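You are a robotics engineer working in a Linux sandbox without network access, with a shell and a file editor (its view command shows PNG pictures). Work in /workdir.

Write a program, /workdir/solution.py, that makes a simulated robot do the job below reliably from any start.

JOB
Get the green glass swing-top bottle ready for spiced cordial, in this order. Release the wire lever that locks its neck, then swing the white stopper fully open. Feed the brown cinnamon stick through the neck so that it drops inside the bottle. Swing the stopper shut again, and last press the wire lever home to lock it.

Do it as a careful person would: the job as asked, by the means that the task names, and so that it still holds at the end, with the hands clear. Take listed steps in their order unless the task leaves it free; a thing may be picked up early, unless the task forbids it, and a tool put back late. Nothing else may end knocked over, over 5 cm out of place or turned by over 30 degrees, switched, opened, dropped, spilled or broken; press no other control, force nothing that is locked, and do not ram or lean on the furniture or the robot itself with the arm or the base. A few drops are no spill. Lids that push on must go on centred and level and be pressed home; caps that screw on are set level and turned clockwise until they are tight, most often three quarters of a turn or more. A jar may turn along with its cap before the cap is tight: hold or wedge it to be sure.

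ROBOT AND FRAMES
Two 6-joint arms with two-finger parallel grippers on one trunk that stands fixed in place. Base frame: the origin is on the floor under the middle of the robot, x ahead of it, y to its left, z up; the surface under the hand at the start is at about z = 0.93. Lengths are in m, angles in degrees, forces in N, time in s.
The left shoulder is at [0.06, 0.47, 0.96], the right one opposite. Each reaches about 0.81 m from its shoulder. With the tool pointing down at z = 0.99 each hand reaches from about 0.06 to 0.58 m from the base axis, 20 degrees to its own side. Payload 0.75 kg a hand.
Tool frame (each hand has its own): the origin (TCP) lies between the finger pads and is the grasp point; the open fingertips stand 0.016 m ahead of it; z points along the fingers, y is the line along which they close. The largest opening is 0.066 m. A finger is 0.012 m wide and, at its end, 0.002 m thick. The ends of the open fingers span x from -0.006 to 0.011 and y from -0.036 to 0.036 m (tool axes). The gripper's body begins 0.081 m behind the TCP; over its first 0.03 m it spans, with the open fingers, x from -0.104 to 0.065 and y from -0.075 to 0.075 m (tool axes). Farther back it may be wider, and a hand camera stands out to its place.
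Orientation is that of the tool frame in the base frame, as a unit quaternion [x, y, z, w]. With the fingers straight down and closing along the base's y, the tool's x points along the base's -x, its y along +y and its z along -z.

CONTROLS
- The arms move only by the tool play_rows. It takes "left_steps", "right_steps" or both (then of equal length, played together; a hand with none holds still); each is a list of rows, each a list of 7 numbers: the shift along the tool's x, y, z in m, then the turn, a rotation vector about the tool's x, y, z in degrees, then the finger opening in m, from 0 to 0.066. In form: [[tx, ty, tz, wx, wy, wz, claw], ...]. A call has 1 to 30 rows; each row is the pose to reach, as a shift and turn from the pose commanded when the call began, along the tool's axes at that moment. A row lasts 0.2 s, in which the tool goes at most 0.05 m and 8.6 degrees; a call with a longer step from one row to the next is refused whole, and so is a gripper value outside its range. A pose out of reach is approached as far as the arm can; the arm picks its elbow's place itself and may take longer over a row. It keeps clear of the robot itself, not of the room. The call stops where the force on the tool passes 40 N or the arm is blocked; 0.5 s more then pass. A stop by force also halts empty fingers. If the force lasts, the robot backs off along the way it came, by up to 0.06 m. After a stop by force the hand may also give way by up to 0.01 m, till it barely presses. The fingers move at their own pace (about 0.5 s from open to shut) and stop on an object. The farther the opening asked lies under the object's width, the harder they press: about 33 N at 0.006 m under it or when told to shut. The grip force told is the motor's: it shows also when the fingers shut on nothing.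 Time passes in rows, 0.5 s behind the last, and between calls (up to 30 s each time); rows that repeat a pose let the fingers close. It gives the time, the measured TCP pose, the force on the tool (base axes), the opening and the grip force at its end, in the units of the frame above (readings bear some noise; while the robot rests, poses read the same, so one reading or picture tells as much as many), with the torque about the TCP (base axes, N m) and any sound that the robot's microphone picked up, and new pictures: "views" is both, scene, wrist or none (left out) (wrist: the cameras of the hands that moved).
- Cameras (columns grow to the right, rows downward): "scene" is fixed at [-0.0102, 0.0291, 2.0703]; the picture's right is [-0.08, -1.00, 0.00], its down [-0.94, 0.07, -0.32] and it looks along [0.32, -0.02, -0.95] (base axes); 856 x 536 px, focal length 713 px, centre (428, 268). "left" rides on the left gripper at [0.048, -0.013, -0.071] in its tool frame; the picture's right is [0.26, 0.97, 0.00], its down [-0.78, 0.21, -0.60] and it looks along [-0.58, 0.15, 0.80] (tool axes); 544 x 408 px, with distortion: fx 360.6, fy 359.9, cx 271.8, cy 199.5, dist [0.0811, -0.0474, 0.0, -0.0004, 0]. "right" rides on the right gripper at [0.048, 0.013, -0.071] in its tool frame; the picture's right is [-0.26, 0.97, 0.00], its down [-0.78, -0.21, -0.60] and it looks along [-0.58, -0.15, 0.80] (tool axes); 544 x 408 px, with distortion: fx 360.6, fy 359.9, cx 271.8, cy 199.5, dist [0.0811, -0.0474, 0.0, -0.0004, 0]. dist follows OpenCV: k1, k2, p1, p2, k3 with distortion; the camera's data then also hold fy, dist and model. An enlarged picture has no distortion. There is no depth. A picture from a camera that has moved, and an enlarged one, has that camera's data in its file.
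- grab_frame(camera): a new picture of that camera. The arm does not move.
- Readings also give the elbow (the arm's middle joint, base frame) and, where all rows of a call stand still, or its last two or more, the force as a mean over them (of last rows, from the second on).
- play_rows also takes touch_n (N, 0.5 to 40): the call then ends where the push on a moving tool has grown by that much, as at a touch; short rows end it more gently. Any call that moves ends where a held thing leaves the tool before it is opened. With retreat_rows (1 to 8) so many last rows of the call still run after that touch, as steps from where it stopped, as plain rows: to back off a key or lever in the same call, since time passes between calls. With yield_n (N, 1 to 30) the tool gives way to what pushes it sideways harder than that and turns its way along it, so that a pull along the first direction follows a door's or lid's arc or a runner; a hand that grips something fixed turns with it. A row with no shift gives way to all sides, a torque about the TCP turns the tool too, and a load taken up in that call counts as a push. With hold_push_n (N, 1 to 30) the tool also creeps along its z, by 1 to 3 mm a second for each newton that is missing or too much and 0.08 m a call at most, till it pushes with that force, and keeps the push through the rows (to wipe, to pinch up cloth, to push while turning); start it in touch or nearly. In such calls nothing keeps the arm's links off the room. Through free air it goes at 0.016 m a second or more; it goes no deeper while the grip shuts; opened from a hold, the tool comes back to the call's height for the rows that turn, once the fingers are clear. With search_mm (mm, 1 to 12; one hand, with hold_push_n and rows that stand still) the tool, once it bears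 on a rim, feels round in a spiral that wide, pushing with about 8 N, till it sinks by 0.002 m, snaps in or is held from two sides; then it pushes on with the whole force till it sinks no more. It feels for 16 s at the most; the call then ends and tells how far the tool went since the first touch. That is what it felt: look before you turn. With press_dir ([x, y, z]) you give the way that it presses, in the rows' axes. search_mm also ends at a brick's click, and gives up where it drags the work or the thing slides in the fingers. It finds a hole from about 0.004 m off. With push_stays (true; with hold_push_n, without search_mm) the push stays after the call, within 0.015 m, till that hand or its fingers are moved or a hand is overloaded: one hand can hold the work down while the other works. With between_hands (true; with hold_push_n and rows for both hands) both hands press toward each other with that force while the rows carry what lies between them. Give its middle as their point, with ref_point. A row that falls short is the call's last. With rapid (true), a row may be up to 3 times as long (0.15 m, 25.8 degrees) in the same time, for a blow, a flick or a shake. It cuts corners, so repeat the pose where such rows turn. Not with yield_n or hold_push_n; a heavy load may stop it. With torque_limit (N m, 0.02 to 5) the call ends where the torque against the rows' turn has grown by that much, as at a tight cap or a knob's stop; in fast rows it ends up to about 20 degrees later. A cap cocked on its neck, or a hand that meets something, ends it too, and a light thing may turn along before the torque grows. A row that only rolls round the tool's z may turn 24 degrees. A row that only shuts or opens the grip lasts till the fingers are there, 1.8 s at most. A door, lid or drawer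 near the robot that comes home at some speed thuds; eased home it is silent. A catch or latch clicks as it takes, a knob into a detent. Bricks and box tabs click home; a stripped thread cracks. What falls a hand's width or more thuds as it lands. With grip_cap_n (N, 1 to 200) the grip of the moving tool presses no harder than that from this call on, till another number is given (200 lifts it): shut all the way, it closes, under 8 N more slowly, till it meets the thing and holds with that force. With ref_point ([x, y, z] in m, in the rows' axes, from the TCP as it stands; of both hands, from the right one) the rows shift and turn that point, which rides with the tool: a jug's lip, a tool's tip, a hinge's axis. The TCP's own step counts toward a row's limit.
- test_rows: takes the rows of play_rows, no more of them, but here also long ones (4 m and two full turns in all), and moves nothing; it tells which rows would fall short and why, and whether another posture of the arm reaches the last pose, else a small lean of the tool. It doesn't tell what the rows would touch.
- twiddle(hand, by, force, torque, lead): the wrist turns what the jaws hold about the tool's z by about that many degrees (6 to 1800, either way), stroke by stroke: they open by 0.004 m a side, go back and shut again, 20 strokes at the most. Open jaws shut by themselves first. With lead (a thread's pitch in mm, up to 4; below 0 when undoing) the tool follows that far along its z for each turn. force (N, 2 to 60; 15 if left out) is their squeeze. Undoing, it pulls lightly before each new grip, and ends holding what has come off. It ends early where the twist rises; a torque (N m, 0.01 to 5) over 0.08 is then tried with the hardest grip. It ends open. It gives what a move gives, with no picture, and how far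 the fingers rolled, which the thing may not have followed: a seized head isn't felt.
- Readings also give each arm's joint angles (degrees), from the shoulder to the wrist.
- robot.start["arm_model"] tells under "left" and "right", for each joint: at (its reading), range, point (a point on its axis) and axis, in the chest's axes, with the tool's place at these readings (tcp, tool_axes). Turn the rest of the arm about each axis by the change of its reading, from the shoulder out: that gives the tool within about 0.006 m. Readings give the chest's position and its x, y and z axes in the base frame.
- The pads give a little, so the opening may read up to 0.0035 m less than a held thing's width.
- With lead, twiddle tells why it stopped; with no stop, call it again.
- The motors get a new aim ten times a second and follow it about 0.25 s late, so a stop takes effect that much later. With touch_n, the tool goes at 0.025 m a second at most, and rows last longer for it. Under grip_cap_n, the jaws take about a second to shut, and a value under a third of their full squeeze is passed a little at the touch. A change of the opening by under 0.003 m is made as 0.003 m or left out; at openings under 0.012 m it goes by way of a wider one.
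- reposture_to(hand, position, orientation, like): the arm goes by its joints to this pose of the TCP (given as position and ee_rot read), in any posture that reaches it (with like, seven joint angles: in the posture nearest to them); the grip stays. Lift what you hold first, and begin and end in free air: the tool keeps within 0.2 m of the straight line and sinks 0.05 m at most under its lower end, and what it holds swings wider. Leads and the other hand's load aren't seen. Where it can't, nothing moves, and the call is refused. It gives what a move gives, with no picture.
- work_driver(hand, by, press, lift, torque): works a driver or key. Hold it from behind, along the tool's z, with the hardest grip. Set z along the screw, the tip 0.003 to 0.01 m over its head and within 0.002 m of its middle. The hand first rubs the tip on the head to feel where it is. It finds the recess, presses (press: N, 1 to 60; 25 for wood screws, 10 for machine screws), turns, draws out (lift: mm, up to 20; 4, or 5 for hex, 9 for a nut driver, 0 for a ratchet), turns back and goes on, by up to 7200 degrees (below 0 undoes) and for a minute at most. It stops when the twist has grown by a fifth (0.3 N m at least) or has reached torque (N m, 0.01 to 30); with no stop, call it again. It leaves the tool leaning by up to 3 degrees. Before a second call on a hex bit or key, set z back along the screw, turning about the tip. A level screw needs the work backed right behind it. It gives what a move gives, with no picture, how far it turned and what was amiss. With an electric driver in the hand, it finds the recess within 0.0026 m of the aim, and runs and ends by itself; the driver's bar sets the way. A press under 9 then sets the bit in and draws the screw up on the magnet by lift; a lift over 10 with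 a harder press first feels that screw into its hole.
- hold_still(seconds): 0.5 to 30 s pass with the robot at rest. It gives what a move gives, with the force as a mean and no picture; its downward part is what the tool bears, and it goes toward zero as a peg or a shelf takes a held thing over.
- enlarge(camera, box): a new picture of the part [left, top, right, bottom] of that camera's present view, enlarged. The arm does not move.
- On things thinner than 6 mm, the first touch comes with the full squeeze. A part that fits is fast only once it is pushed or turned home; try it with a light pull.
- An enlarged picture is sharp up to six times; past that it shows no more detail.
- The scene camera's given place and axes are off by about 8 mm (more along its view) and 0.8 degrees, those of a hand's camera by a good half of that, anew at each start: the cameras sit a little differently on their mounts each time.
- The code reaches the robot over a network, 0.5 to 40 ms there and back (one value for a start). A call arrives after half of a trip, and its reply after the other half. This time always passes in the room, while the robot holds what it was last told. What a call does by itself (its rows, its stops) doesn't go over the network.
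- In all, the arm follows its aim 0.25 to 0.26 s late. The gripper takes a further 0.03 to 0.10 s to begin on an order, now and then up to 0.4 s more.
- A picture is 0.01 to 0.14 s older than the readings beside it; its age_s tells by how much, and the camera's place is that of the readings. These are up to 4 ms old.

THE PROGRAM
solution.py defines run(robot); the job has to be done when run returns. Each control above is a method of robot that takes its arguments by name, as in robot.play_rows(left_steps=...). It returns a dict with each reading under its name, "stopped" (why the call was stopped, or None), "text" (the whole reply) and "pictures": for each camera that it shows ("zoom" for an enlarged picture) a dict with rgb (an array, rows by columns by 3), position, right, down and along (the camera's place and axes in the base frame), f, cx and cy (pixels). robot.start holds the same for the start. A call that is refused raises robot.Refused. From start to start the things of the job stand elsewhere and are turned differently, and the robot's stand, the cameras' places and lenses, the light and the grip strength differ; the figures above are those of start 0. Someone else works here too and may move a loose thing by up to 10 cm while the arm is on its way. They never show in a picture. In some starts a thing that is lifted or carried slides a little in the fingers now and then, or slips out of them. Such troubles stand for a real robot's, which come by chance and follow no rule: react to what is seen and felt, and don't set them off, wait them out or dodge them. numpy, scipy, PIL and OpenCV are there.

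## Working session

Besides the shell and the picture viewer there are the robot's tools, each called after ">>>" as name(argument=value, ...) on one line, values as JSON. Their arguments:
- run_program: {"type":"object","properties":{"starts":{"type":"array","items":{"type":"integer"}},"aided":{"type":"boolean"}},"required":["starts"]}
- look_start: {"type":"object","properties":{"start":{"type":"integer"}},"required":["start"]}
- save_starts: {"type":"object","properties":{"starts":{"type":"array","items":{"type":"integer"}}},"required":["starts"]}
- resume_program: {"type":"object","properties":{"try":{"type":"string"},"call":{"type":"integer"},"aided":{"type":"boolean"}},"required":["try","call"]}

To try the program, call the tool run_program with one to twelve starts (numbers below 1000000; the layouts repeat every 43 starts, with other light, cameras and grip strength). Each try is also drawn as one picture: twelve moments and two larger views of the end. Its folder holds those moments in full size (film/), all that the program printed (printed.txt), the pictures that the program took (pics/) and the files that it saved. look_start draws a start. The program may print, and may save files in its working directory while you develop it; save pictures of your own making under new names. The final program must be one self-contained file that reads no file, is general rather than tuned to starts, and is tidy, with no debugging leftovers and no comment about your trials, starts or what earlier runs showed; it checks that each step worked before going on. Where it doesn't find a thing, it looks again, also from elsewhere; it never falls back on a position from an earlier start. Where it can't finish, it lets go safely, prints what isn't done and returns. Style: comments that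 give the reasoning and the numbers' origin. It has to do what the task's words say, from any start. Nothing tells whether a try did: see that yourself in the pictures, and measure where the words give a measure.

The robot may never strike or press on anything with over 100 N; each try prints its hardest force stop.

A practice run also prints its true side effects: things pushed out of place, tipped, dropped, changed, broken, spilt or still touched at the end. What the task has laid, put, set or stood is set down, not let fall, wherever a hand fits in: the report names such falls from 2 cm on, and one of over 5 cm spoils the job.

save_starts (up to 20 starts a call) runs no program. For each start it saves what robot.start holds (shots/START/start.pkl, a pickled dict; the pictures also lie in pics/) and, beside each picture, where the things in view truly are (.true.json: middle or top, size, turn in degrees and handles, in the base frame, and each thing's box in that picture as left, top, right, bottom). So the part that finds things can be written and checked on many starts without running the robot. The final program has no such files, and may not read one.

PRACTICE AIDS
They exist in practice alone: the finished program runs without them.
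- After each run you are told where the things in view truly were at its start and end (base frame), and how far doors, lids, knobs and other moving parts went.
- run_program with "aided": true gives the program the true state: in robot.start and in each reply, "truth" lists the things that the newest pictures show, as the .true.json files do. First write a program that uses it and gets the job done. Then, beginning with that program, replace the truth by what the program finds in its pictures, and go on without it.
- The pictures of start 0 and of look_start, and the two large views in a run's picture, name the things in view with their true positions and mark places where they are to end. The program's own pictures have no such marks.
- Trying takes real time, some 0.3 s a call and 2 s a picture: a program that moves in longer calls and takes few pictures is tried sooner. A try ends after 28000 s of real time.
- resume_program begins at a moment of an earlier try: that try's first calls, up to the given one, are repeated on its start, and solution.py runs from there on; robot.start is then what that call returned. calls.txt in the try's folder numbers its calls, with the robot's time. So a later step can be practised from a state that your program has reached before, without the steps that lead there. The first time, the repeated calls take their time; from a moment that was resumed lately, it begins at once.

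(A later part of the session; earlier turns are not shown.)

>>> run_program(starts=[3,23,10,16,22,26], aided=true)

```text
start 3: the program ran to its end; ended at 398 s after 264 calls; force stops 0; side effects: none; picture: runs/023_start3/film.png
truly, at the start (base frame, m): apple bottle wire lever middle [0.45, 0.021, 1.107], turned to -0.0 degrees (shut 0.0, open 60.0); apple bottle stopper middle [0.443, 0.005, 1.142], turned to -0.0 degrees (shut 0.0, open 130.0); cinnamon stick middle [0.588, -0.197, 0.934], turned 126.0 degrees; apple bottle middle [0.443, 0.006, 1.032], turned 153.0 degrees
truly, at the end (base frame, m): apple bottle wire lever middle [0.451, 0.02, 1.107], turned to -0.0 degrees (shut 0.0, open 60.0); apple bottle stopper middle [0.444, 0.004, 1.142], turned to -0.0 degrees (shut 0.0, open 130.0); cinnamon stick middle [0.443, -0.002, 0.963], turned -105.0 degrees; apple bottle middle [0.445, 0.005, 1.032], turned 156.0 degrees
truly, parts that move: apple bottle wire lever turns from 0 (shut) to 60 (open) degrees: -0 at the start, -0 to 60 on the way, -0 at the end; apple bottle stopper turns from 0 (shut) to 130 (open) degrees: -0 at the start, -0 to 130 on the way, -0 at the end; drawer unit top drawer slides from 0 (shut) to 400 (open) mm: 0 at the start, 0 to 0 on the way, 0 at the end; drawer unit third drawer slides from 0 (shut) to 400 (open) mm: 0 at the start, 0 to 0 on the way, 0 at the end
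Done.

start 23: the program ran to its end; ended at 322 s after 207 calls; force stops 0; side effects: none; picture: runs/023_start23/film.png
truly, at the start (base frame, m): apple bottle wire lever middle [0.388, 0.018, 1.107], turned to -0.0 degrees (shut 0.0, open 60.0); apple bottle stopper middle [0.371, 0.021, 1.142], turned to -0.0 degrees (shut 0.0, open 130.0); cinnamon stick middle [0.459, -0.055, 0.934], turned 146.0 degrees; apple bottle middle [0.372, 0.021, 1.032], turned 80.0 degrees; coffee mill crank middle [0.66, -0.506, 1.119], turned to -0.0 degrees (shut 0.0, open 360.0); pistachio middle [0.613, 0.497, 0.941], turned -86.0 degrees; pistachio middle [0.619, 0.474, 0.942], turned -68.0 degrees; pistachio middle [0.617, 0.527, 0.942], turned 174.0 degrees; pistachio middle [0.626, 0.484, 0.941], turned -33.0 degrees; grey bowl middle [0.635, 0.497, 0.962], turned 0.0 degrees; pistachio middle [0.624, 0.516, 0.941], turned -148.0 degrees; pistachio middle [0.634, 0.469, 0.942], turned 30.0 degrees; pistachio middle [0.636, 0.497, 0.941], turned 92.0 degrees; grounds cup middle [0.636, -0.45, 0.967], turned -90.0 degrees; coffee mill middle [0.66, -0.45, 1.011], turned -90.0 degrees; pistachio middle [0.635, 0.531, 0.943], turned 116.0 degrees
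truly, at the end (base frame, m): apple bottle wire lever middle [0.389, 0.017, 1.107], turned to -0.0 degrees (shut 0.0, open 60.0); apple bottle stopper middle [0.372, 0.02, 1.142], turned to 0.1 degrees (shut 0.0, open 130.0); cinnamon stick middle [0.371, 0.017, 0.962], turned -33.0 degrees; apple bottle middle [0.373, 0.02, 1.032], turned 80.0 degrees; coffee mill crank middle [0.66, -0.506, 1.119], turned to -0.0 degrees (shut 0.0, open 360.0); pistachio middle [0.613, 0.497, 0.941], turned -86.0 degrees; pistachio middle [0.619, 0.474, 0.942], turned -68.0 degrees; pistachio middle [0.617, 0.527, 0.942], turned 174.0 degrees; pistachio middle [0.626, 0.484, 0.941], turned -33.0 degrees; grey bowl middle [0.635, 0.497, 0.962], turned 0.0 degrees; pistachio middle [0.624, 0.516, 0.941], turned -148.0 degrees; pistachio middle [0.634, 0.469, 0.942], turned 30.0 degrees; pistachio middle [0.636, 0.497, 0.941], turned 92.0 degrees; grounds cup middle [0.636, -0.45, 0.967], turned -90.0 degrees; coffee mill middle [0.66, -0.45, 1.011], turned -90.0 degrees; pistachio middle [0.635, 0.531, 0.943], turned 116.0 degrees
truly, parts that move: apple bottle wire lever turns from 0 (shut) to 60 (open) degrees: -0 at the start, -0 to 56 on the way, -0 at the end; apple bottle stopper turns from 0 (shut) to 130 (open) degrees: -0 at the start, -0 to 130 on the way, 0.1 at the end; coffee mill crank turns from 0 (shut) to 360 (open) degrees: -0 at the start, -0 to -0 on the way, -0 at the end; mug wall cupboard flap turns from 0 (shut) to 85 (open) degrees: 0 at the start, 0 to 0 on the way, 0 at the end; baking cabinet top drawer slides from 0 (shut) to 400 (open) mm: 0 at the start, 0 to 0 on the way, 0 at the end; drawer unit top drawer slides from 0 (shut) to 400 (open) mm: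 0 at the start, 0 to 0 on the way, 0 at the end
Done.

start 10: the program ran to its end; ended at 379 s after 244 calls; force stops 0; side effects: none; picture: runs/023_start10/film.png
truly, at the start (base frame, m): apple bottle wire lever middle [0.503, 0.012, 1.107], turned to -0.0 degrees (shut 0.0, open 60.0); apple bottle stopper middle [0.497, -0.005, 1.142], turned to -0.0 degrees (shut 0.0, open 130.0); cinnamon stick middle [0.565, -0.178, 0.934], turned -144.0 degrees; apple bottle middle [0.497, -0.004, 1.032], turned 160.0 degrees; pistachio middle [0.653, 0.535, 0.942], turned -120.0 degrees; pistachio middle [0.653, 0.559, 0.942], turned -100.0 degrees; pistachio middle [0.663, 0.547, 0.941], turned -86.0 degrees; pistachio middle [0.669, 0.524, 0.942], turned -68.0 degrees; coffee canister middle [0.68, -0.57, 0.97], turned -90.0 degrees; pistachio middle [0.667, 0.577, 0.942], turned 174.0 degrees; grey bowl middle [0.685, 0.547, 0.962], turned 0.0 degrees; pistachio middle [0.674, 0.566, 0.941], turned -148.0 degrees; pistachio middle [0.684, 0.519, 0.942], turned 30.0 degrees
truly, at the end (base frame, m): apple bottle wire lever middle [0.507, 0.013, 1.107], turned to -0.0 degrees (shut 0.0, open 60.0); apple bottle stopper middle [0.501, -0.003, 1.142], turned to -0.0 degrees (shut 0.0, open 130.0); cinnamon stick middle [0.493, -0.009, 0.968], turned -60.0 degrees; apple bottle middle [0.501, -0.002, 1.032], turned 159.0 degrees; pistachio middle [0.653, 0.535, 0.942], turned -120.0 degrees; pistachio middle [0.653, 0.559, 0.942], turned -100.0 degrees; pistachio middle [0.663, 0.547, 0.941], turned -86.0 degrees; pistachio middle [0.669, 0.524, 0.942], turned -68.0 degrees; coffee canister middle [0.68, -0.57, 0.97], turned -90.0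 degrees; pistachio middle [0.667, 0.577, 0.942], turned 174.0 degrees; grey bowl middle [0.685, 0.547, 0.962], turned 0.0 degrees; pistachio middle [0.674, 0.566, 0.941], turned -148.0 degrees; pistachio middle [0.684, 0.519, 0.942], turned 30.0 degrees; pistachio middle [0.686, 0.547, 0.941], turned 92.0 degrees
truly, parts that move: apple bottle wire lever turns from 0 (shut) to 60 (open) degrees: -0 at the start, -0 to 57.8 on the way, -0 at the end; apple bottle stopper turns from 0 (shut) to 130 (open) degrees: -0 at the start, -0 to 130 on the way, -0 at the end; drawer unit top drawer slides from 0 (shut) to 400 (open) mm: 0 at the start, 0 to 0 on the way, 0 at the end; coffee mill crank turns from 0 (shut) to 360 (open) degrees: -0 at the start, -0 to -0 on the way, -0 at the end; baking cabinet top drawer slides from 0 (shut) to 400 (open) mm: 0 at the start, 0 to 0 on the way, 0 at the end
Could not release the wire lever: the lever did not come up.
Done.

start 16: the program ran to its end; ended at 895 s after 557 calls; force stops 0; side effects: swing bottle was pushed out of place; picture: runs/023_start16/film.png
truly, at the start (base frame, m): apple bottle wire lever middle [0.369, 0.012, 1.107], turned to -0.0 degrees (shut 0.0, open 60.0); apple bottle stopper middle [0.385, 0.006, 1.142], turned to -0.0 degrees (shut 0.0, open 130.0); cinnamon stick middle [0.451, -0.047, 0.934], turned 0.0 degrees; apple bottle middle [0.384, 0.006, 1.032], turned -112.0 degrees; pistachio middle [0.676, 0.484, 0.941], turned -33.0 degrees; pistachio middle [0.674, 0.516, 0.941], turned -148.0 degrees; grey bowl middle [0.685, 0.497, 0.962], turned 0.0 degrees; pistachio middle [0.684, 0.469, 0.942], turned 30.0 degrees; pistachio middle [0.686, 0.497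, 0.941], turned 92.0 degrees; pistachio middle [0.685, 0.531, 0.943], turned 116.0 degrees; grounds cup middle [0.686, -0.45, 0.967], turned -90.0 degrees; coffee mill middle [0.71, -0.45, 1.011], turned -90.0 degrees; pistachio middle [0.694, 0.483, 0.942], turned 19.0 degrees; pistachio middle [0.693, 0.51, 0.941], turned 145.0 degrees
truly, at the end (base frame, m): apple bottle wire lever middle [0.438, 0.086, 1.125], turned to 52.5 degrees (shut 0.0, open 60.0); apple bottle stopper middle [0.4, 0.116, 1.149], turned to 100.3 degrees (shut 0.0, open 130.0); cinnamon stick middle [0.453, -0.033, 0.934], turned -6.0 degrees; apple bottle middle [0.421, 0.099, 1.032], turned 51.0 degrees; pistachio middle [0.676, 0.484, 0.941], turned -33.0 degrees; pistachio middle [0.674, 0.516, 0.941], turned -148.0 degrees; grey bowl middle [0.685, 0.497, 0.962], turned 0.0 degrees; pistachio middle [0.684, 0.469, 0.942], turned 30.0 degrees; pistachio middle [0.686, 0.497, 0.941], turned 92.0 degrees; pistachio middle [0.685, 0.531, 0.943], turned 116.0 degrees; grounds cup middle [0.686, -0.45, 0.967], turned -90.0 degrees; pistachio middle [0.694, 0.483, 0.942], turned 19.0 degrees; coffee mill middle [0.71, -0.45, 1.011], turned -90.0 degrees; pistachio middle [0.693, 0.51, 0.941], turned 145.0 degrees
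truly, parts that move: apple bottle wire lever turns from 0 (shut) to 60 (open) degrees: -0 at the start, -0 to 56.4 on the way, 52.5 at the end; apple bottle stopper turns from 0 (shut) to 130 (open) degrees: -0 at the start, -0 to 130 on the way, 100.3 at the end; drawer unit top drawer slides from 0 (shut) to 400 (open) mm: 0 at the start, 0 to 0 on the way, 0 at the end; coffee mill crank turns from 0 (shut) to 360 (open) degrees: -0 at the start, -0 to -0 on the way, -0 at the end; baking cabinet top drawer slides from 0 (shut) to 400 (open) mm: 0 at the start, 0 to 0 on the way, 0 at the end; drawer unit third drawer slides from 0 (shut) to 400 (open) mm: 0 at the start, 0 to 0 on the way, 0 at the end
Could not drop the cinnamon stick into the bottle: the stick sits badly in the fingers.
Could not drop the cinnamon stick into the bottle: the stick sits badly in the fingers.
Could not drop the cinnamon stick into the bottle: the right arm cannot reach that far.
Could not drop the cinnamon stick into the bottle: the stick did not go into the mouth.
Could not drop the cinnamon stick into the bottle: the stick sits badly in the fingers.
Could not drop the cinnamon stick into the bottle: the bottle was not seen where it should be.
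Not done: drop the cinnamon stick into the bottle; swing the stopper shut; press the wire lever home; put the bottle back.

start 22: the program ran to its end; ended at 934 s after 584 calls; force stops 0; side effects: none; picture: runs/023_start22/film.png
truly, at the start (base frame, m): apple bottle wire lever middle [0.329, 0.072, 1.107], turned to -0.0 degrees (shut 0.0, open 60.0); apple bottle stopper middle [0.344, 0.081, 1.142], turned to -0.0 degrees (shut 0.0, open 130.0); cinnamon stick middle [0.462, -0.067, 0.934], turned -79.0 degrees; apple bottle middle [0.343, 0.081, 1.032], turned -58.0 degrees; coffee mill crank middle [0.66, -0.506, 1.119], turned to -0.0 degrees (shut 0.0, open 360.0); pistachio middle [0.603, 0.485, 0.942], turned -120.0 degrees; pistachio middle [0.603, 0.509, 0.942], turned -100.0 degrees; pistachio middle [0.613, 0.497, 0.941], turned -86.0 degrees; pistachio middle [0.619, 0.474, 0.942], turned -68.0 degrees; pistachio middle [0.617, 0.527, 0.942], turned 174.0 degrees; pistachio middle [0.626, 0.484, 0.941], turned -33.0 degrees; grey bowl middle [0.635, 0.497, 0.962], turned 0.0 degrees; pistachio middle [0.624, 0.516, 0.941], turned -148.0 degrees; pistachio middle [0.634, 0.469, 0.942], turned 30.0 degrees; pistachio middle [0.636, 0.497, 0.941], turned 92.0 degrees; pistachio middle [0.635, 0.531, 0.943], turned 116.0 degrees
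truly, at the end (base frame, m): apple bottle wire lever middle [0.378, 0.08, 1.126], turned to 55.9 degrees (shut 0.0, open 60.0); apple bottle stopper middle [0.332, 0.108, 1.142], turned to 130.0 degrees (shut 0.0, open 130.0); cinnamon stick middle [0.478, -0.061, 0.934], turned -89.0 degrees; apple bottle middle [0.36, 0.091, 1.032], turned 59.0 degrees; coffee mill crank middle [0.66, -0.506, 1.119], turned to -0.0 degrees (shut 0.0, open 360.0); pistachio middle [0.603, 0.485, 0.942], turned -120.0 degrees; pistachio middle [0.603, 0.509, 0.942], turned -100.0 degrees; pistachio middle [0.613, 0.497, 0.941], turned -86.0 degrees; pistachio middle [0.619, 0.474, 0.942], turned -68.0 degrees; pistachio middle [0.617, 0.527, 0.942], turned 174.0 degrees; pistachio middle [0.626, 0.484, 0.941], turned -33.0 degrees; grey bowl middle [0.635, 0.497, 0.962], turned 0.0 degrees; pistachio middle [0.624, 0.516, 0.941], turned -148.0 degrees; pistachio middle [0.634, 0.469, 0.942], turned 30.0 degrees; pistachio middle [0.636, 0.497, 0.941], turned 92.0 degrees; pistachio middle [0.635, 0.531, 0.943], turned 116.0 degrees
truly, parts that move: apple bottle wire lever turns from 0 (shut) to 60 (open) degrees: -0 at the start, -0 to 60 on the way, 55.9 at the end; apple bottle stopper turns from 0 (shut) to 130 (open) degrees: -0 at the start, -0 to 130 on the way, 130 at the end; coffee mill crank turns from 0 (shut) to 360 (open) degrees: -0 at the start, -0 to -0 on the way, -0 at the end; baking cabinet top drawer slides from 0 (shut) to 400 (open) mm: 0 at the start, 0 to 0 on the way, 0 at the end; drawer unit top drawer slides from 0 (shut) to 400 (open) mm: 0 at the start, 0 to 0 on the way, 0 at the end; drawer unit third drawer slides from 0 (shut) to 400 (open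) mm: 0 at the start, 0 to 0 on the way, 0 at the end
Could not drop the cinnamon stick into the bottle: the stick sits badly in the fingers.
Could not drop the cinnamon stick into the bottle: the stick sits badly in the fingers.
Could not drop the cinnamon stick into the bottle: the stick sits badly in the fingers.
Could not drop the cinnamon stick into the bottle: the stick sits badly in the fingers.
Could not drop the cinnamon stick into the bottle: the stick sits badly in the fingers.
Could not drop the cinnamon stick into the bottle: the stick sits badly in the fingers.
Not done: drop the cinnamon stick into the bottle; swing the stopper shut; press the wire lever home; put the bottle back.

start 26: the program ran to its end; ended at 885 s after 553 calls; force stops 0; side effects: none; picture: runs/023_start26/film.png
truly, at the start (base frame, m): apple bottle wire lever middle [0.611, 0.172, 1.107], turned to -0.0 degrees (shut 0.0, open 60.0); apple bottle stopper middle [0.619, 0.157, 1.142], turned to -0.0 degrees (shut 0.0, open 130.0); cinnamon stick middle [0.503, -0.039, 0.934], turned -135.0 degrees; apple bottle middle [0.619, 0.158, 1.032], turned -150.0 degrees; coffee mill crank middle [0.71, -0.456, 1.119], turned to -0.0 degrees (shut 0.0, open 360.0); pistachio middle [0.653, 0.535, 0.942], turned -120.0 degrees; pistachio middle [0.653, 0.559, 0.942], turned -100.0 degrees; pistachio middle [0.663, 0.547, 0.941], turned -86.0 degrees; pistachio middle [0.669, 0.524, 0.942], turned -68.0 degrees; pistachio middle [0.676, 0.534, 0.941], turned -33.0 degrees; coffee canister middle [0.68, -0.57, 0.97], turned -90.0 degrees; pistachio middle [0.667, 0.577, 0.942], turned 174.0 degrees; grey bowl middle [0.685, 0.547, 0.962], turned 0.0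 degrees; pistachio middle [0.674, 0.566, 0.941], turned -148.0 degrees; pistachio middle [0.684, 0.519, 0.942], turned 30.0 degrees; pistachio middle [0.686, 0.547, 0.941], turned 92.0 degrees
truly, at the end (base frame, m): apple bottle wire lever middle [0.62, 0.171, 1.107], turned to -0.0 degrees (shut 0.0, open 60.0); apple bottle stopper middle [0.628, 0.156, 1.142], turned to -0.0 degrees (shut 0.0, open 130.0); cinnamon stick middle [0.621, 0.146, 0.968], turned -37.0 degrees; apple bottle middle [0.628, 0.156, 1.032], turned -152.0 degrees; coffee mill crank middle [0.71, -0.456, 1.119], turned to -0.0 degrees (shut 0.0, open 360.0); pistachio middle [0.653, 0.535, 0.942], turned -120.0 degrees; pistachio middle [0.653, 0.559, 0.942], turned -100.0 degrees; pistachio middle [0.663, 0.547, 0.941], turned -86.0 degrees; pistachio middle [0.669, 0.524, 0.942], turned -68.0 degrees; coffee canister middle [0.68, -0.57, 0.97], turned -90.0 degrees; pistachio middle [0.676, 0.534, 0.941], turned -33.0 degrees; pistachio middle [0.667, 0.577, 0.942], turned 174.0 degrees; grey bowl middle [0.685, 0.547, 0.962], turned 0.0 degrees; pistachio middle [0.674, 0.566, 0.941], turned -148.0 degrees; pistachio middle [0.684, 0.519, 0.942], turned 30.0 degrees; pistachio middle [0.686, 0.547, 0.941], turned 92.0 degrees
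truly, parts that move: apple bottle wire lever turns from 0 (shut) to 60 (open) degrees: -0 at the start, -0 to 54.5 on the way, -0 at the end; apple bottle stopper turns from 0 (shut) to 130 (open) degrees: -0 at the start, -0 to 130 on the way, -0 at the end; coffee mill crank turns from 0 (shut) to 360 (open) degrees: -0 at the start, -0 to -0 on the way, -0 at the end; drawer unit top drawer slides from 0 (shut) to 400 (open) mm: 0 at the start, 0 to 0 on the way, 0 at the end; baking cabinet top drawer slides from 0 (shut) to 400 (open) mm: 0 at the start, 0 to 0 on the way, 0 at the end; drawer unit third drawer slides from 0 (shut) to 400 (open) mm: 0 at the start, 0 to 0 on the way, 0 at the end
Could not swing the stopper open: the right arm cannot reach that far.
Could not swing the stopper open: the right arm cannot reach that far.
Could not drop the cinnamon stick into the bottle: the bottle was not seen where it should be.
Could not drop the cinnamon stick into the bottle: the right arm cannot reach that far.
Could not drop the cinnamon stick into the bottle: the right arm cannot reach that far.
Done.
```

```bash
cd /workdir; ls -l --time-style=+%H:%M runs/023_start*/{v01*,log.txt} | awk '{print $6,$7}' | paste -sd' '; for s in 22 16; do echo == $s; cut -c1-170 runs/023_start$s/log.txt | grep -v "^#[0-9]* [a-z_]*$" | awk '/swing_stopper/{f=1} f' | head -48; done
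```

```text
01:34 runs/023_start10/log.txt 01:13 runs/023_start10/v01_s.png 01:59 runs/023_start16/log.txt 01:11 runs/023_start16/v01_s.png 01:59 runs/023_start22/log.txt 01:11 runs/023_start22/v01_s.png 01:30 runs/023_start23/log.txt 01:11 runs/023_start23/v01_s.png 01:59 runs/023_start26/log.txt 01:13 runs/023_start26/v01_s.png 01:35 runs/023_start3/log.txt 01:11 runs/023_start3/v01_s.png
== 22
#102 swing_stopper 130.0
#105 v25 d [ 3 -1 -1] [ 372   70 1145] tilt [-0.3  0.3] psi -18 L62 S-0 =0.55 |  L60 S-0 [ 376   79 1033] y-21 t0
#108 v26 d [0 2 0] [ 372   73 1145] tilt [-0.   0.5] psi -18 L60 S-1 =0.50 |  L60 S-0 [ 376   79 1033] y-21 t0
#117 v27 d [0 0 1] [ 372   73 1145] tilt [-0.2 -1.3] psi -21 L61 S130 =0.56 |  L60 S130 [ 375   79 1033] y-21 t0
#123 v28 d [2 0 8] [460 -68 942] tilt [ 1.5 -3.5] psi 11 =0.67 |  [462 -67 934] y-169 t0
#127 v29 d [-9  5  9] [454 -63 943] tilt [ 5.1 -3.9] psi -170 =0.68 |  [462 -67 934] y-169 t0
#131 v30 d [ 1  0 -1] [455 -63 942] tilt [ 5.3 -3.9] psi -170 =0.68 |  [462 -67 934] y-169 t0
#144 v31 d [19  6 -4] [ 391   78 1140] tilt [2.  0.6] psi -23 L60 S130 =0.53 |  L60 S130 [ 375   78 1033] y-20 t0
#146 v32 d [-4 -2  0] [ 385   76 1142] tilt [-1.1  0.6] psi -22 L59 S130 =0.53 |  L60 S130 [ 375   78 1033] y-20 t0
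#149 v33 d [-1 -2 -2] [ 384   73 1142] tilt [-0.1 -1.2] psi -23 L59 S129 =0.47 |  L60 S130 [ 375   78 1033] y-20 t0
#150 v34 d [ 0 -1  5] [ 401   33 1150] tilt [  3.2 -57.1] psi 106 =0.84 |  [ 394   39 1146] y-85 t92
#150    held [-10.8  -0.   17. ] [ 0.96 -0.   -0.29] out 20.8 end [ 16.8 -40.  -26.6] mid [ 17. -39.   8.] [ 19. -39.   9.] b=0.33
#150 TROUBLE feed_stick the stick sits badly in the fingers
#166 swing_stopper 130.0
#172 v35 d [-14   0   7] [ 371   73 1148] tilt [ 1.  -2.1] psi -21 L60 S129 =0.55 |  L59 S130 [ 375   78 1033] y-20 t0
#174 v36 d [ 2 -1 -1] [ 373   71 1144] tilt [ 0.2 -0.2] psi -21 L61 S130 =0.58 |  L59 S130 [ 375   78 1033] y-20 t0
#177 v37 d [ 1 -1  0] [ 374   71 1144] tilt [-0.9  0.2] psi -22 L60 S129 =0.57 |  L59 S130 [ 375   78 1033] y-20 t0
#183 v38 d [ 1 -1  7] [461 -57 941] tilt [ 1.6 -4. ] psi 11 =0.69 |  [463 -56 934] y-169 t0
#188 v39 d [-11   4  13] [454 -53 947] tilt [ 6.4 -2.1] psi -170 =0.71 |  [463 -56 934] y-169 t0
#191 v40 d [ 1  0 -2] [455 -53 945] tilt [ 6.6 -2.7] psi -170 =0.72 |  [463 -56 934] y-169 t0
#204 v41 d [18  6 -4] [ 392   77 1139] tilt [ 1.3 -0. ] psi -23 L60 S129 =0.54 |  L59 S130 [ 375   78 1033] y-20 t0
#206 v42 d [-4 -3  1] [ 386   75 1140] tilt [ 0.3 -0.6] psi -23 L59 S130 =0.53 |  L59 S130 [ 375   78 1033] y-20 t0
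#209 v43 d [-1 -4 -2] [ 385   71 1137] tilt [0.9 0.7] psi -23 L60 S130 =0.50 |  L59 S130 [ 375   78 1033] y-20 t0
#210 v44 d [ 0 -1  4] [ 401   32 1142] tilt [  2.2 -57. ] psi 88 =0.84 |  [ 394   38 1139] y-85 t96
#210    held [-9.7 -0.  17.1] [ 0.95 -0.   -0.31] out 21.8 end [ 16.9 -37.2 -31.8] mid [ 16. -38.   3.] [ 19. -40.   2.] b=0.37
#210 TROUBLE feed_stick the stick sits badly in the fingers
#231 swing_stopper 130.0
#233 v45 d [-9  7  1] [ 376   79 1138] tilt [-0.4  0.2] psi -20 L60 S130 =0.59 |  L59 S130 [ 375   78 1032] y-20 t0
#234 v46 d [-2  0  4] [ 374   78 1142] tilt [0.7 0.2] psi -20 L60 S132 =0.55 |  L59 S130 [ 375   78 1032] y-20 t0
#240 v47 d [ 14  12 -14] [ 388   90 1123] tilt [2.5 1.9] psi -20 L60 S130 =0.49 |  L59 S130 [ 375   78 1032] y-20 t0
#240 bring left  [0.38  0.1   1.136]
#240 stroke left -37.341 [0.38  0.1   1.136] -10.317
#240 take_hold left -37.341
#242 v48 d [ 8 -1  3] [ 396   89 1127] tilt [-0.  -0.3] psi -18 L60 S130 =0.47 |  L59 S130 [ 375   78 1032] y-20 t0
#244 v49 d [ 0 -1  1] [ 396   88 1128] tilt [ 1.3 -1.3] psi -18 L60 S131 =0.47 |  L59 S130 [ 375   78 1032] y-20 t0
#246 v50 d [-1 -1  0] [ 393   88 1132] tilt [-0.7  0.3] psi -17 L59 S130 =0.45 |  L59 S130 [ 375   78 1032] y-20 t0
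#248 v51 d [-7 -5 -2] [ 387   82 1129] tilt [ 0.9 -0.3] psi -21 L59 S130 =0.44 |  L59 S130 [ 375   78 1032] y-20 t0
#250 v52 d [-1  0 -1] [ 386   83 1130] tilt [-0.9  0.1] psi -20 L60 S130 =0.48 |  L59 S130 [ 375   78 1032] y-20 t0
#254 v53 d [1 0 1] [ 388   83 1130] tilt [ 1.5 -0.6] psi -19 L61 S130 =0.49 |  L59 S130 [ 375   78 1032] y-20 t0
#266 v54 d [-2 -3  0] [ 379   97 1132] tilt [-0.3 -0.7] psi -30 L60 S130 =0.52 |  L59 S130 [ 364   90 1032] y-32 t0
#266 take_hold left -74.627
#268 v55 d [11  3  9] [ 390  101 1141] tilt [-3.4  0.6] psi -29 L59 S130 =0.54 |  L59 S130 [ 364   90 1032] y-32 t0
#270 v56 d [-2 -1 -1] [ 391   99 1137] tilt [0.6 0.1] psi -28 L60 S131 =0.51 |  L59 S130 [ 364   90 1032] y-32 t0
#275 v57 d [-2 -1 -1] [ 389   98 1136] tilt [ 0.6 -0.6] psi -28 L60 S130 =0.51 |  L59 S130 [ 364   90 1032] y-32 t0
#277 v58 d [0 0 0] [ 388   99 1136] tilt [-0.1 -0.1] psi -28 L60 S130 =0.51 |  L59 S130 [ 364   90 1032] y-32 t0
#286 v59 d [-26 -15  11] [ 362   85 1147] tilt [ 0.3 -2.1] psi -33 L58 S129 =0.54 |  L59 S130 [ 364   90 1033] y-32 t0
#288 v60 d [ 4 -4 -3] [ 366   80 1141] tilt [0.4 0. ] psi -34 L60 S130 =0.60 |  L59 S130 [ 363   90 1033] y-32 t0
#292 v61 d [-1 -1  0] [ 365   79 1142] tilt [-1.2  0.5] psi -35 L60 S129 =0.57 |  L59 S130 [ 363   90 1033] y-32 t0
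== 16
#81 swing_stopper 130.0
#83 v21 d [-7  3  7] [ 411  107 1139] tilt [-0.6 -2.9] psi -34 L58 S-0 =0.55 |  L56 S-0 [ 422   99 1033] y-38 t0
#88 v22 d [ 1 -1 -1] [ 412  106 1135] tilt [0.5 1.4] psi -34 L57 S-0 =0.56 |  L56 S-0 [ 422   99 1033] y-38 t0
#100 v23 d [-1  1  2] [ 411  108 1137] tilt [-1.6 -1. ] psi -37 L58 S130 =0.57 |  L56 S130 [ 422   99 1033] y-38 t1
#107 v24 d [ 1 -5 -5] [447 -53 929] tilt [ 0.3 -1. ] psi 91 =0.68 |  [451 -47 934] y-90 t0
#111 v25 d [ 8  6 -6] [454 -46 928] tilt [ 3.5 -0.3] psi -93 =0.65 |  [451 -47 934] y-90 t0
#114 v26 d [-4 -2  7] [451 -48 935] tilt [4.6 3.1] psi -94 =0.66 |  [451 -47 934] y-90 t0
#126 v27 d [-3 -3  0] [ 407  104 1135] tilt [3.3 0.4] psi -34 L57 S130 =0.54 |  L56 S130 [ 422  100 1033] y-38 t0
#129 v28 d [ 5  0 -2] [ 407  104 1134] tilt [-0.1 -0.4] psi -36 L58 S130 =0.48 |  L56 S130 [ 422  100 1033] y-38 t0
#131 v29 d [2 4 3] [ 409  108 1136] tilt [-2.   1.1] psi -34 L58 S130 =0.47 |  L56 S130 [ 422  100 1033] y-38 t0
#132 v30 d [1 1 4] [ 414   59 1140] tilt [-10.7 -56.2] psi 113 =0.86 |  [ 424   51 1139] y-102 t91
#132    held [-9.2  0.  16.3] [ 0.96 -0.   -0.27] out 22.6 end [  3.  -48.8 -34.2] mid [  4. -49.   1.] [  2. -49.   2.] b=0.30
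#132 TROUBLE feed_stick the stick sits badly in the fingers
#147 swing_stopper 130.0
#154 v31 d [ 1  1 -2] [ 411  108 1136] tilt [ 2.  -1.1] psi -37 L57 S131 =0.53 |  L56 S130 [ 422  100 1033] y-38 t0
#157 v32 d [0 2 0] [ 412  110 1137] tilt [-0.7 -0.5] psi -37 L56 S130 =0.56 |  L56 S130 [ 422  100 1033] y-38 t0
#159 v33 d [ 0 -1  0] [ 412  109 1135] tilt [-0.9  0.7] psi -37 L56 S129 =0.55 |  L56 S130 [ 422  100 1033] y-38 t0
#166 v34 d [ 0 -2 -6] [444 -48 928] tilt [ 0.6 -0.7] psi 91 =0.68 |  [448 -43 934] y-90 t0
#170 v35 d [ 9  6 -5] [453 -42 929] tilt [3.2 0. ] psi -94 =0.65 |  [448 -43 934] y-90 t0
#173 v36 d [-4 -2  6] [449 -43 935] tilt [5.1 2.8] psi -94 =0.67 |  [448 -43 934] y-90 t0
#185 v37 d [-4 -5  0] [ 407  104 1134] tilt [ 3.  -0.1] psi -36 L55 S130 =0.53 |  L55 S130 [ 422  100 1033] y-38 t0
#188 v38 d [4 4 2] [ 407  108 1136] tilt [-1.1  1.3] psi -34 L56 S130 =0.48 |  L55 S130 [ 422  100 1033] y-38 t0
#190 v39 d [2 3 0] [ 410  110 1138] tilt [-0.6  1.7] psi -32 L55 S130 =0.43 |  L55 S130 [ 422  100 1033] y-38 t0
#191 v40 d [1 3 4] [ 415   63 1145] tilt [ -8.3 -56.5] psi 88 =0.86 |  [ 425   54 1144] y-99 t90
#191    held [-8.8 -0.  16.2] [ 0.97 -0.   -0.26] out 22.9 end [  4.3 -46.8 -31.6] mid [  5. -48.   3.] [  3. -46.   7.] b=0.23
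#191 TROUBLE feed_stick the stick sits badly in the fingers
#211 swing_stopper 130.0
#213 v41 d [  8 -15 -18] [ 418   95 1122] tilt [0.  0.5] psi -37 L55 S131 =0.61 |  L55 S130 [ 423  100 1032] y-38 t0
#214 v42 d [0 0 2] [ 418   95 1124] tilt [0.5 0.9] psi -37 L56 S131 =0.55 |  L55 S130 [ 423  100 1032] y-38 t0
#220 v43 d [-6  4  5] [ 411   99 1141] tilt [-2.8  0. ] psi -39 L54 S131 =0.53 |  L55 S130 [ 423  100 1032] y-38 t0
#220 bring left  [0.411 0.1   1.136]
#220 take_hold left -83.89
#222 v44 d [ 3 -2  1] [ 416   97 1137] tilt [1.2 0. ] psi -38 L55 S131 =0.53 |  L55 S130 [ 423  100 1032] y-38 t0
#224 v45 d [ 0  0 -1] [ 414   97 1139] tilt [-0.3 -0.4] psi -39 L56 S131 =0.51 |  L55 S130 [ 423  100 1032] y-38 t0
#226 v46 d [-1  1 -3] [ 414   98 1136] tilt [0.1 0. ] psi -40 L56 S129 =0.53 |  L55 S130 [ 423  100 1032] y-38 t0
#228 v47 d [ 1 -1  1] [ 415   97 1137] tilt [ 0.7 -0. ] psi -39 L56 S129 =0.53 |  L55 S130 [ 423  100 1032] y-38 t0
#230 v48 d [0 0 0] [ 415   97 1137] tilt [-0.1 -0.9] psi -39 L56 S130 =0.54 |  L55 S130 [ 423  100 1032] y-38 t0
#238 v49 d [-4 14  5] [ 411  112 1142] tilt [ 0.2 -3.2] psi -38 L56 S130 =0.55 |  L55 S130 [ 423   99 1033] y-38 t0
#238 TROUBLE swing_stopper the right arm cannot reach that far
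#238 TROUBLE open_stopper the right arm cannot reach that far
#238 TROUBLE feed_stick the right arm cannot reach that far
#242 swing_stopper 130.0
#250 v50 d [ 0  1 -1] [ 411  112 1137] tilt [ 1.3 -1.5] psi -36 L54 S130 =0.57 |  L55 S130 [ 423   99 1032] y-38 t0
#253 v51 d [ 1 -2 -1] [ 412  109 1135] tilt [0.2 0.2] psi -37 L55 S130 =0.56 |  L55 S130 [ 423   99 1033] y-38 t0
#258 v52 d [ 0 -1  0] [ 412  108 1135] tilt [-0.8  0.3] psi -37 L56 S129 =0.56 |  L55 S130 [ 423   99 1032] y-38 t0
#265 v53 d [ 0 -1 -4] [446 -45 930] tilt [ 0.8 -1.2] psi 87 =0.69 |  [451 -39 934] y-94 t0
#271 v54 d [ 9  6 -6] [455 -38 928] tilt [ 3.9 -0.6] psi -97 =0.65 |  [451 -39 934] y-94 t0
#275 v55 d [-4 -2  7] [451 -40 935] tilt [6.5 2.5] psi -98 =0.67 |  [451 -39 934] y-94 t0
```

```bash
cd /workdir && for s in 26; do echo == $s; cut -c1-170 runs/023_start$s/log.txt | grep -v "^#[0-9]* [a-z_]*$" | awk '/swing_stopper/{f=1} f' | grep -B4 -A1 TROUBLE | grep -v "TROUBLE [of]" | head -70; done; echo == 16;  cut -c1-170 runs/023_start16/log.txt | grep -v "^#[0-9]* [a-z_]*$" | awk '/^#275/{f=1} f' | head -36; echo == 10; cut -c1-170 runs/023_start10/log.txt | grep -B4 -A6 "TROUBLE"
```

```text
== 26
#80 swing_stopper 130.0
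#83 v20 d [-23   7 -10] [ 400   99 1126] tilt [1.8 1.9] psi -39 L54 S-1 =0.54 |  L54 S-0 [ 394   97 1033] y-38 t0
#87 v21 d [-1 -1  0] [ 398   99 1129] tilt [-0.3 -0.6] psi -37 L54 S-1 =0.56 |  L54 S-0 [ 394   97 1033] y-38 t0
#91 TROUBLE swing_stopper the right arm cannot reach that far
#97 swing_stopper 130.0
#103 v22 d [ 6 -1 -9] [ 404   97 1119] tilt [3.2 1.4] psi -36 L55 S0 =0.55 |  L53 S0 [ 394   97 1033] y-38 t0
#106 v23 d [-1 -1  0] [ 402   96 1126] tilt [0.1 0.3] psi -35 L55 S0 =0.55 |  L53 S0 [ 394   97 1033] y-38 t0
#109 v24 d [-1  0  0] [ 400   96 1127] tilt [-0.2 -0. ] psi -35 L54 S-0 =0.57 |  L53 S0 [ 394   97 1033] y-38 t0
#112 TROUBLE swing_stopper the right arm cannot reach that far
#123 swing_stopper 130.0
--
#278 v65 d [-17  15 -34] [ 382  108 1112] tilt [ 0.5 -1.8] psi -39 L52 S129 =0.29 |  L50 S106 [ 395   96 1032] y-39 t0
#278 v66 d [ 0 -2  0] [ 399   90 1187] tilt [-12.2 -55.9] psi 93 =0.69 |  [ 396   93 1177] y75 t93
#278    held [-8.6 -0.  13.9] [ 1.   -0.   -0.08] out 23.5 end [ 0.  -0.4  5.9] mid [ 0. -0. 41.] [ 1. -3. 41.] b=0.29
#282 v67 d [5 7 4] [ 404   99 1150] tilt [ 3.8 -0.3] psi -34 L52 S129 =0.25 |  L50 S105 [ 395   96 1033] y-39 t0
#282 TROUBLE enter_mouth the bottle was not seen where it should be
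#298 swing_stopper 130.0
#305 v68 d [ -2   6 -25] [ 397   98 1121] tilt [1.9 1.2] psi -37 L50 S104 =0.56 |  L50 S104 [ 395   96 1032] y-39 t0
#308 v69 d [ 0 -4  2] [ 399   96 1128] tilt [-2.5  2.7] psi -38 L48 S100 =0.56 |  L50 S104 [ 395   96 1032] y-39 t0
#313 v70 d [ 1  4 -1] [ 399  100 1126] tilt [ 2.3 -0.6] psi -38 L48 S101 =0.56 |  L50 S104 [ 395   96 1032] y-39 t0
#319 TROUBLE swing_stopper the right arm cannot reach that far
#331 swing_stopper 130.0
--
#369 v82 d [ 0 -1  2] [ 424  100 1134] tilt [ 0.6 -0.9] psi -35 L48 S113 =0.51 |  L50 S112 [ 419  101 1032] y-36 t0
#378 v83 d [  6  -1 -15] [ 429   99 1120] tilt [2.8 1.6] psi -35 L50 S112 =0.58 |  L50 S113 [ 421  101 1033] y-36 t1
#381 v84 d [-1  0  1] [ 429  100 1127] tilt [-1.5  0.8] psi -35 L48 S111 =0.55 |  L50 S113 [ 421  100 1033] y-36 t1
#384 v85 d [-1  2  0] [ 428  102 1126] tilt [1.7 0.9] psi -35 L48 S111 =0.55 |  L50 S113 [ 421  100 1033] y-36 t1
#388 TROUBLE swing_stopper the right arm cannot reach that far
#395 swing_stopper 130.0
== 16
#275 v55 d [-4 -2  7] [451 -40 935] tilt [6.5 2.5] psi -98 =0.67 |  [451 -39 934] y-94 t0
#286 v56 d [-4 -4  0] [ 408  105 1135] tilt [3.4 0.5] psi -35 L55 S130 =0.53 |  L54 S130 [ 423   99 1032] y-38 t0
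#289 v57 d [ 4  0 -2] [ 407  104 1134] tilt [-0.6 -0.3] psi -36 L55 S129 =0.47 |  L54 S130 [ 423   99 1032] y-38 t0
#291 v58 d [2 2 1] [ 410  106 1135] tilt [-0.2  0.9] psi -34 L56 S130 =0.48 |  L54 S130 [ 423   99 1032] y-38 t0
#292 v59 d [0 0 1] [ 413   59 1137] tilt [-10.9 -56.2] psi 88 =0.85 |  [ 424   52 1138] y-103 t92
#292    held [-7.2  0.  15.8] [ 0.96 -0.   -0.27] out 24.6 end [  3.4 -45.6 -34.2] mid [  4. -46.   1.] [  1. -47.   2.] b=0.25
#293 enter_mouth  0.0
#298 v60 d [0 0 0] [ 410  106 1181] tilt [ -9.6 -56.5] psi 93 =0.87 |  [ 421   98 1182] y-101 t90
#298    held [-7.2  0.  15.8] [ 0.96 -0.   -0.27] out 24.6 end [0.4 0.2 9.5] mid [ 1.  0. 45.] [-2. -1. 46.] b=0.26
#299 v61 d [-1 -1  0] [ 409  104 1180] tilt [ -9.6 -56.5] psi 9 =0.70 |  [ 421   98 1183] y-101 t90
#299    held [-7.2  0.  15.8] [ 0.96 -0.   -0.27] out 24.6 end [-0.6 -0.9  9.5] mid [-1. -1. 45.] [-2. -1. 47.] b=0.54
#303 v62 d [0 0 0] [ 411  106 1178] tilt [ -9.5 -56.5] psi 82 =0.87 |  [ 422   99 1180] y-101 t91
#303    held [-7.2 -0.  15.8] [ 0.96 -0.   -0.27] out 24.6 end [ 0.1 -0.   6.9] mid [ 0. -0. 42.] [-1.  0. 44.] b=0.27
#304 v63 d [ 0  0 -1] [ 410  107 1177] tilt [ -9.5 -56.5] psi 49 =0.69 |  [ 422   99 1179] y-101 t91
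#304    held [-7.2 -0.  15.8] [ 0.96 -0.   -0.27] out 24.6 end [-0.1  0.5  6.9] mid [-0.  0. 42.] [-1.  0. 43.] b=0.52
#308 v64 d [1 2 0] [ 411  108 1136] tilt [-0.5  1. ] psi -34 L54 S130 =0.45 |  L54 S130 [ 423   99 1032] y-38 t0
#310 enter_mouth  -0.005
#314 v65 d [0 0 1] [ 411  113 1185] tilt [ -9.  -56.6] psi 73 =0.87 |  [ 422  106 1187] y-101 t90
#314    held [-7.2  0.  15.7] [ 0.96 -0.   -0.27] out 24.7 end [ 0.1  4.6 13.5] mid [-0.  5. 49.] [-1.  7. 51.] b=0.26
#315 v66 d [ 0  2 -1] [ 411  115 1184] tilt [ -9.  -56.6] psi -49 =0.73 |  [ 422  106 1186] y-101 t90
#315    held [-7.2  0.  15.7] [ 0.96 -0.   -0.27] out 24.7 end [ 0.2  6.5 13.5] mid [-0.  7. 49.] [-1.  7. 50.] b=0.53
#318 v67 d [0 1 1] [ 412  112 1179] tilt [ -8.6 -56.6] psi 85 =0.87 |  [ 422  104 1180] y-101 t90
#318    held [-7.1 -0.  15.7] [ 0.96 -0.   -0.27] out 24.7 end [0.3 5.2 6.8] mid [ 0.  5. 42.] [-1.  5. 44.] b=0.26
#319 v68 d [-1  0 -2] [ 411  112 1177] tilt [ -9.  -56.6] psi -53 =0.71 |  [ 422  105 1179] y-101 t90
#319    held [-7.1 -0.  15.7] [ 0.96 -0.   -0.27] out 24.7 end [-0.1  5.   6.8] mid [-0.  5. 42.] [-1.  6. 43.] b=0.52
#323 enter_mouth  0.005
#326 v69 d [0 1 1] [ 410  102 1184] tilt [ -8.7 -56.6] psi 85 =0.87 |  [ 421   94 1184] y-101 t90
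#326    held [-7.1  0.  15.7] [ 0.96 -0.   -0.27] out 24.7 end [-1.4 -5.  11.5] mid [-1. -5. 46.] [-2. -5. 48.] b=0.27
#327 v70 d [ 0  0 -1] [ 410  101 1182] tilt [ -9.2 -56.5] psi -32 =0.69 |  [ 421   94 1185] y-101 t90
#327    held [-7.1  0.  15.7] [ 0.96 -0.   -0.27] out 24.7 end [-1.4 -5.2 11.5] mid [-1. -5. 46.] [-2. -5. 49.] b=0.55
#332 v71 d [0 0 1] [ 411  102 1176] tilt [ -9.3 -56.5] psi 77 =0.87 |  [ 422   95 1177] y-101 t90
#332    held [-7.2  0.  15.8] [ 0.96 -0.   -0.27] out 24.6 end [-0.8 -4.9  4.6] mid [-1. -5. 40.] [-1. -4. 41.] b=0.26
#333 v72 d [ 0  1 -1] [ 411  102 1175] tilt [ -9.3 -56.5] psi -49 =0.71 |  [ 422   95 1177] y-101 t90
#333    held [-7.2  0.  15.8] [ 0.96 -0.   -0.27] out 24.6 end [-0.3 -4.8  4.6] mid [-0. -5. 40.] [-1. -4. 41.] b=0.53
#337 v73 d [ 0  0 -1] [ 411  106 1135] tilt [ 0.3 -1.5] psi -36 L55 S129 =0.42 |  L54 S129 [ 423   99 1032] y-38 t0
#339 enter_mouth  0.0
== 10
#51 v13 d [ -6 -23  -2] [ 400   -2 1141] tilt [-4.2 -2.8] psi -39 L2 S0 =0.61 |  L-0 S-0 [ 387    5 1033] y-36 t1
#54 v14 d [ 0 -1 -1] [ 401   -2 1140] tilt [-0.2  2.3] psi -39 L-0 S-1 =0.61 |  L-0 S-0 [ 387    5 1033] y-36 t1
#59 v15 d [-1 -1 -1] [ 400   -3 1143] tilt [-0.1  0.6] psi -39 L1 S-1 =0.61 |  L-0 S-0 [ 387    5 1033] y-36 t1
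#64 v16 d [0 1 1] [ 400   -3 1145] tilt [ 0.4 -1.4] psi -39 L2 S-1 =0.66 |  L0 S-0 [ 387    5 1033] y-36 t1
#64 TROUBLE release_lever the lever did not come up
#64 clear_right
#68 release_lever
#73 v17 d [ 0  0 -1] [ 401   -3 1142] tilt [-4.6 -1. ] psi -39 L1 S-0 =0.65 |  L-0 S-0 [ 387    5 1033] y-36 t1
#75 v18 d [-1  1  1] [ 400   -2 1143] tilt [0.2 0.1] psi -39 L0 S-1 =0.63 |  L-0 S-0 [ 387    5 1033] y-36 t1
#77 v19 d [-1 -1 -1] [ 400   -2 1143] tilt [-0.   0.5] psi -39 L1 S-0 =0.61 |  L-0 S-0 [ 387    5 1033] y-36 t1
#83 v20 d [0 1 1] [ 400   -2 1144] tilt [-0.1 -0.9] psi -39 L59 S-1 =0.63 |  L58 S-0 [ 387    4 1033] y-36 t1
```

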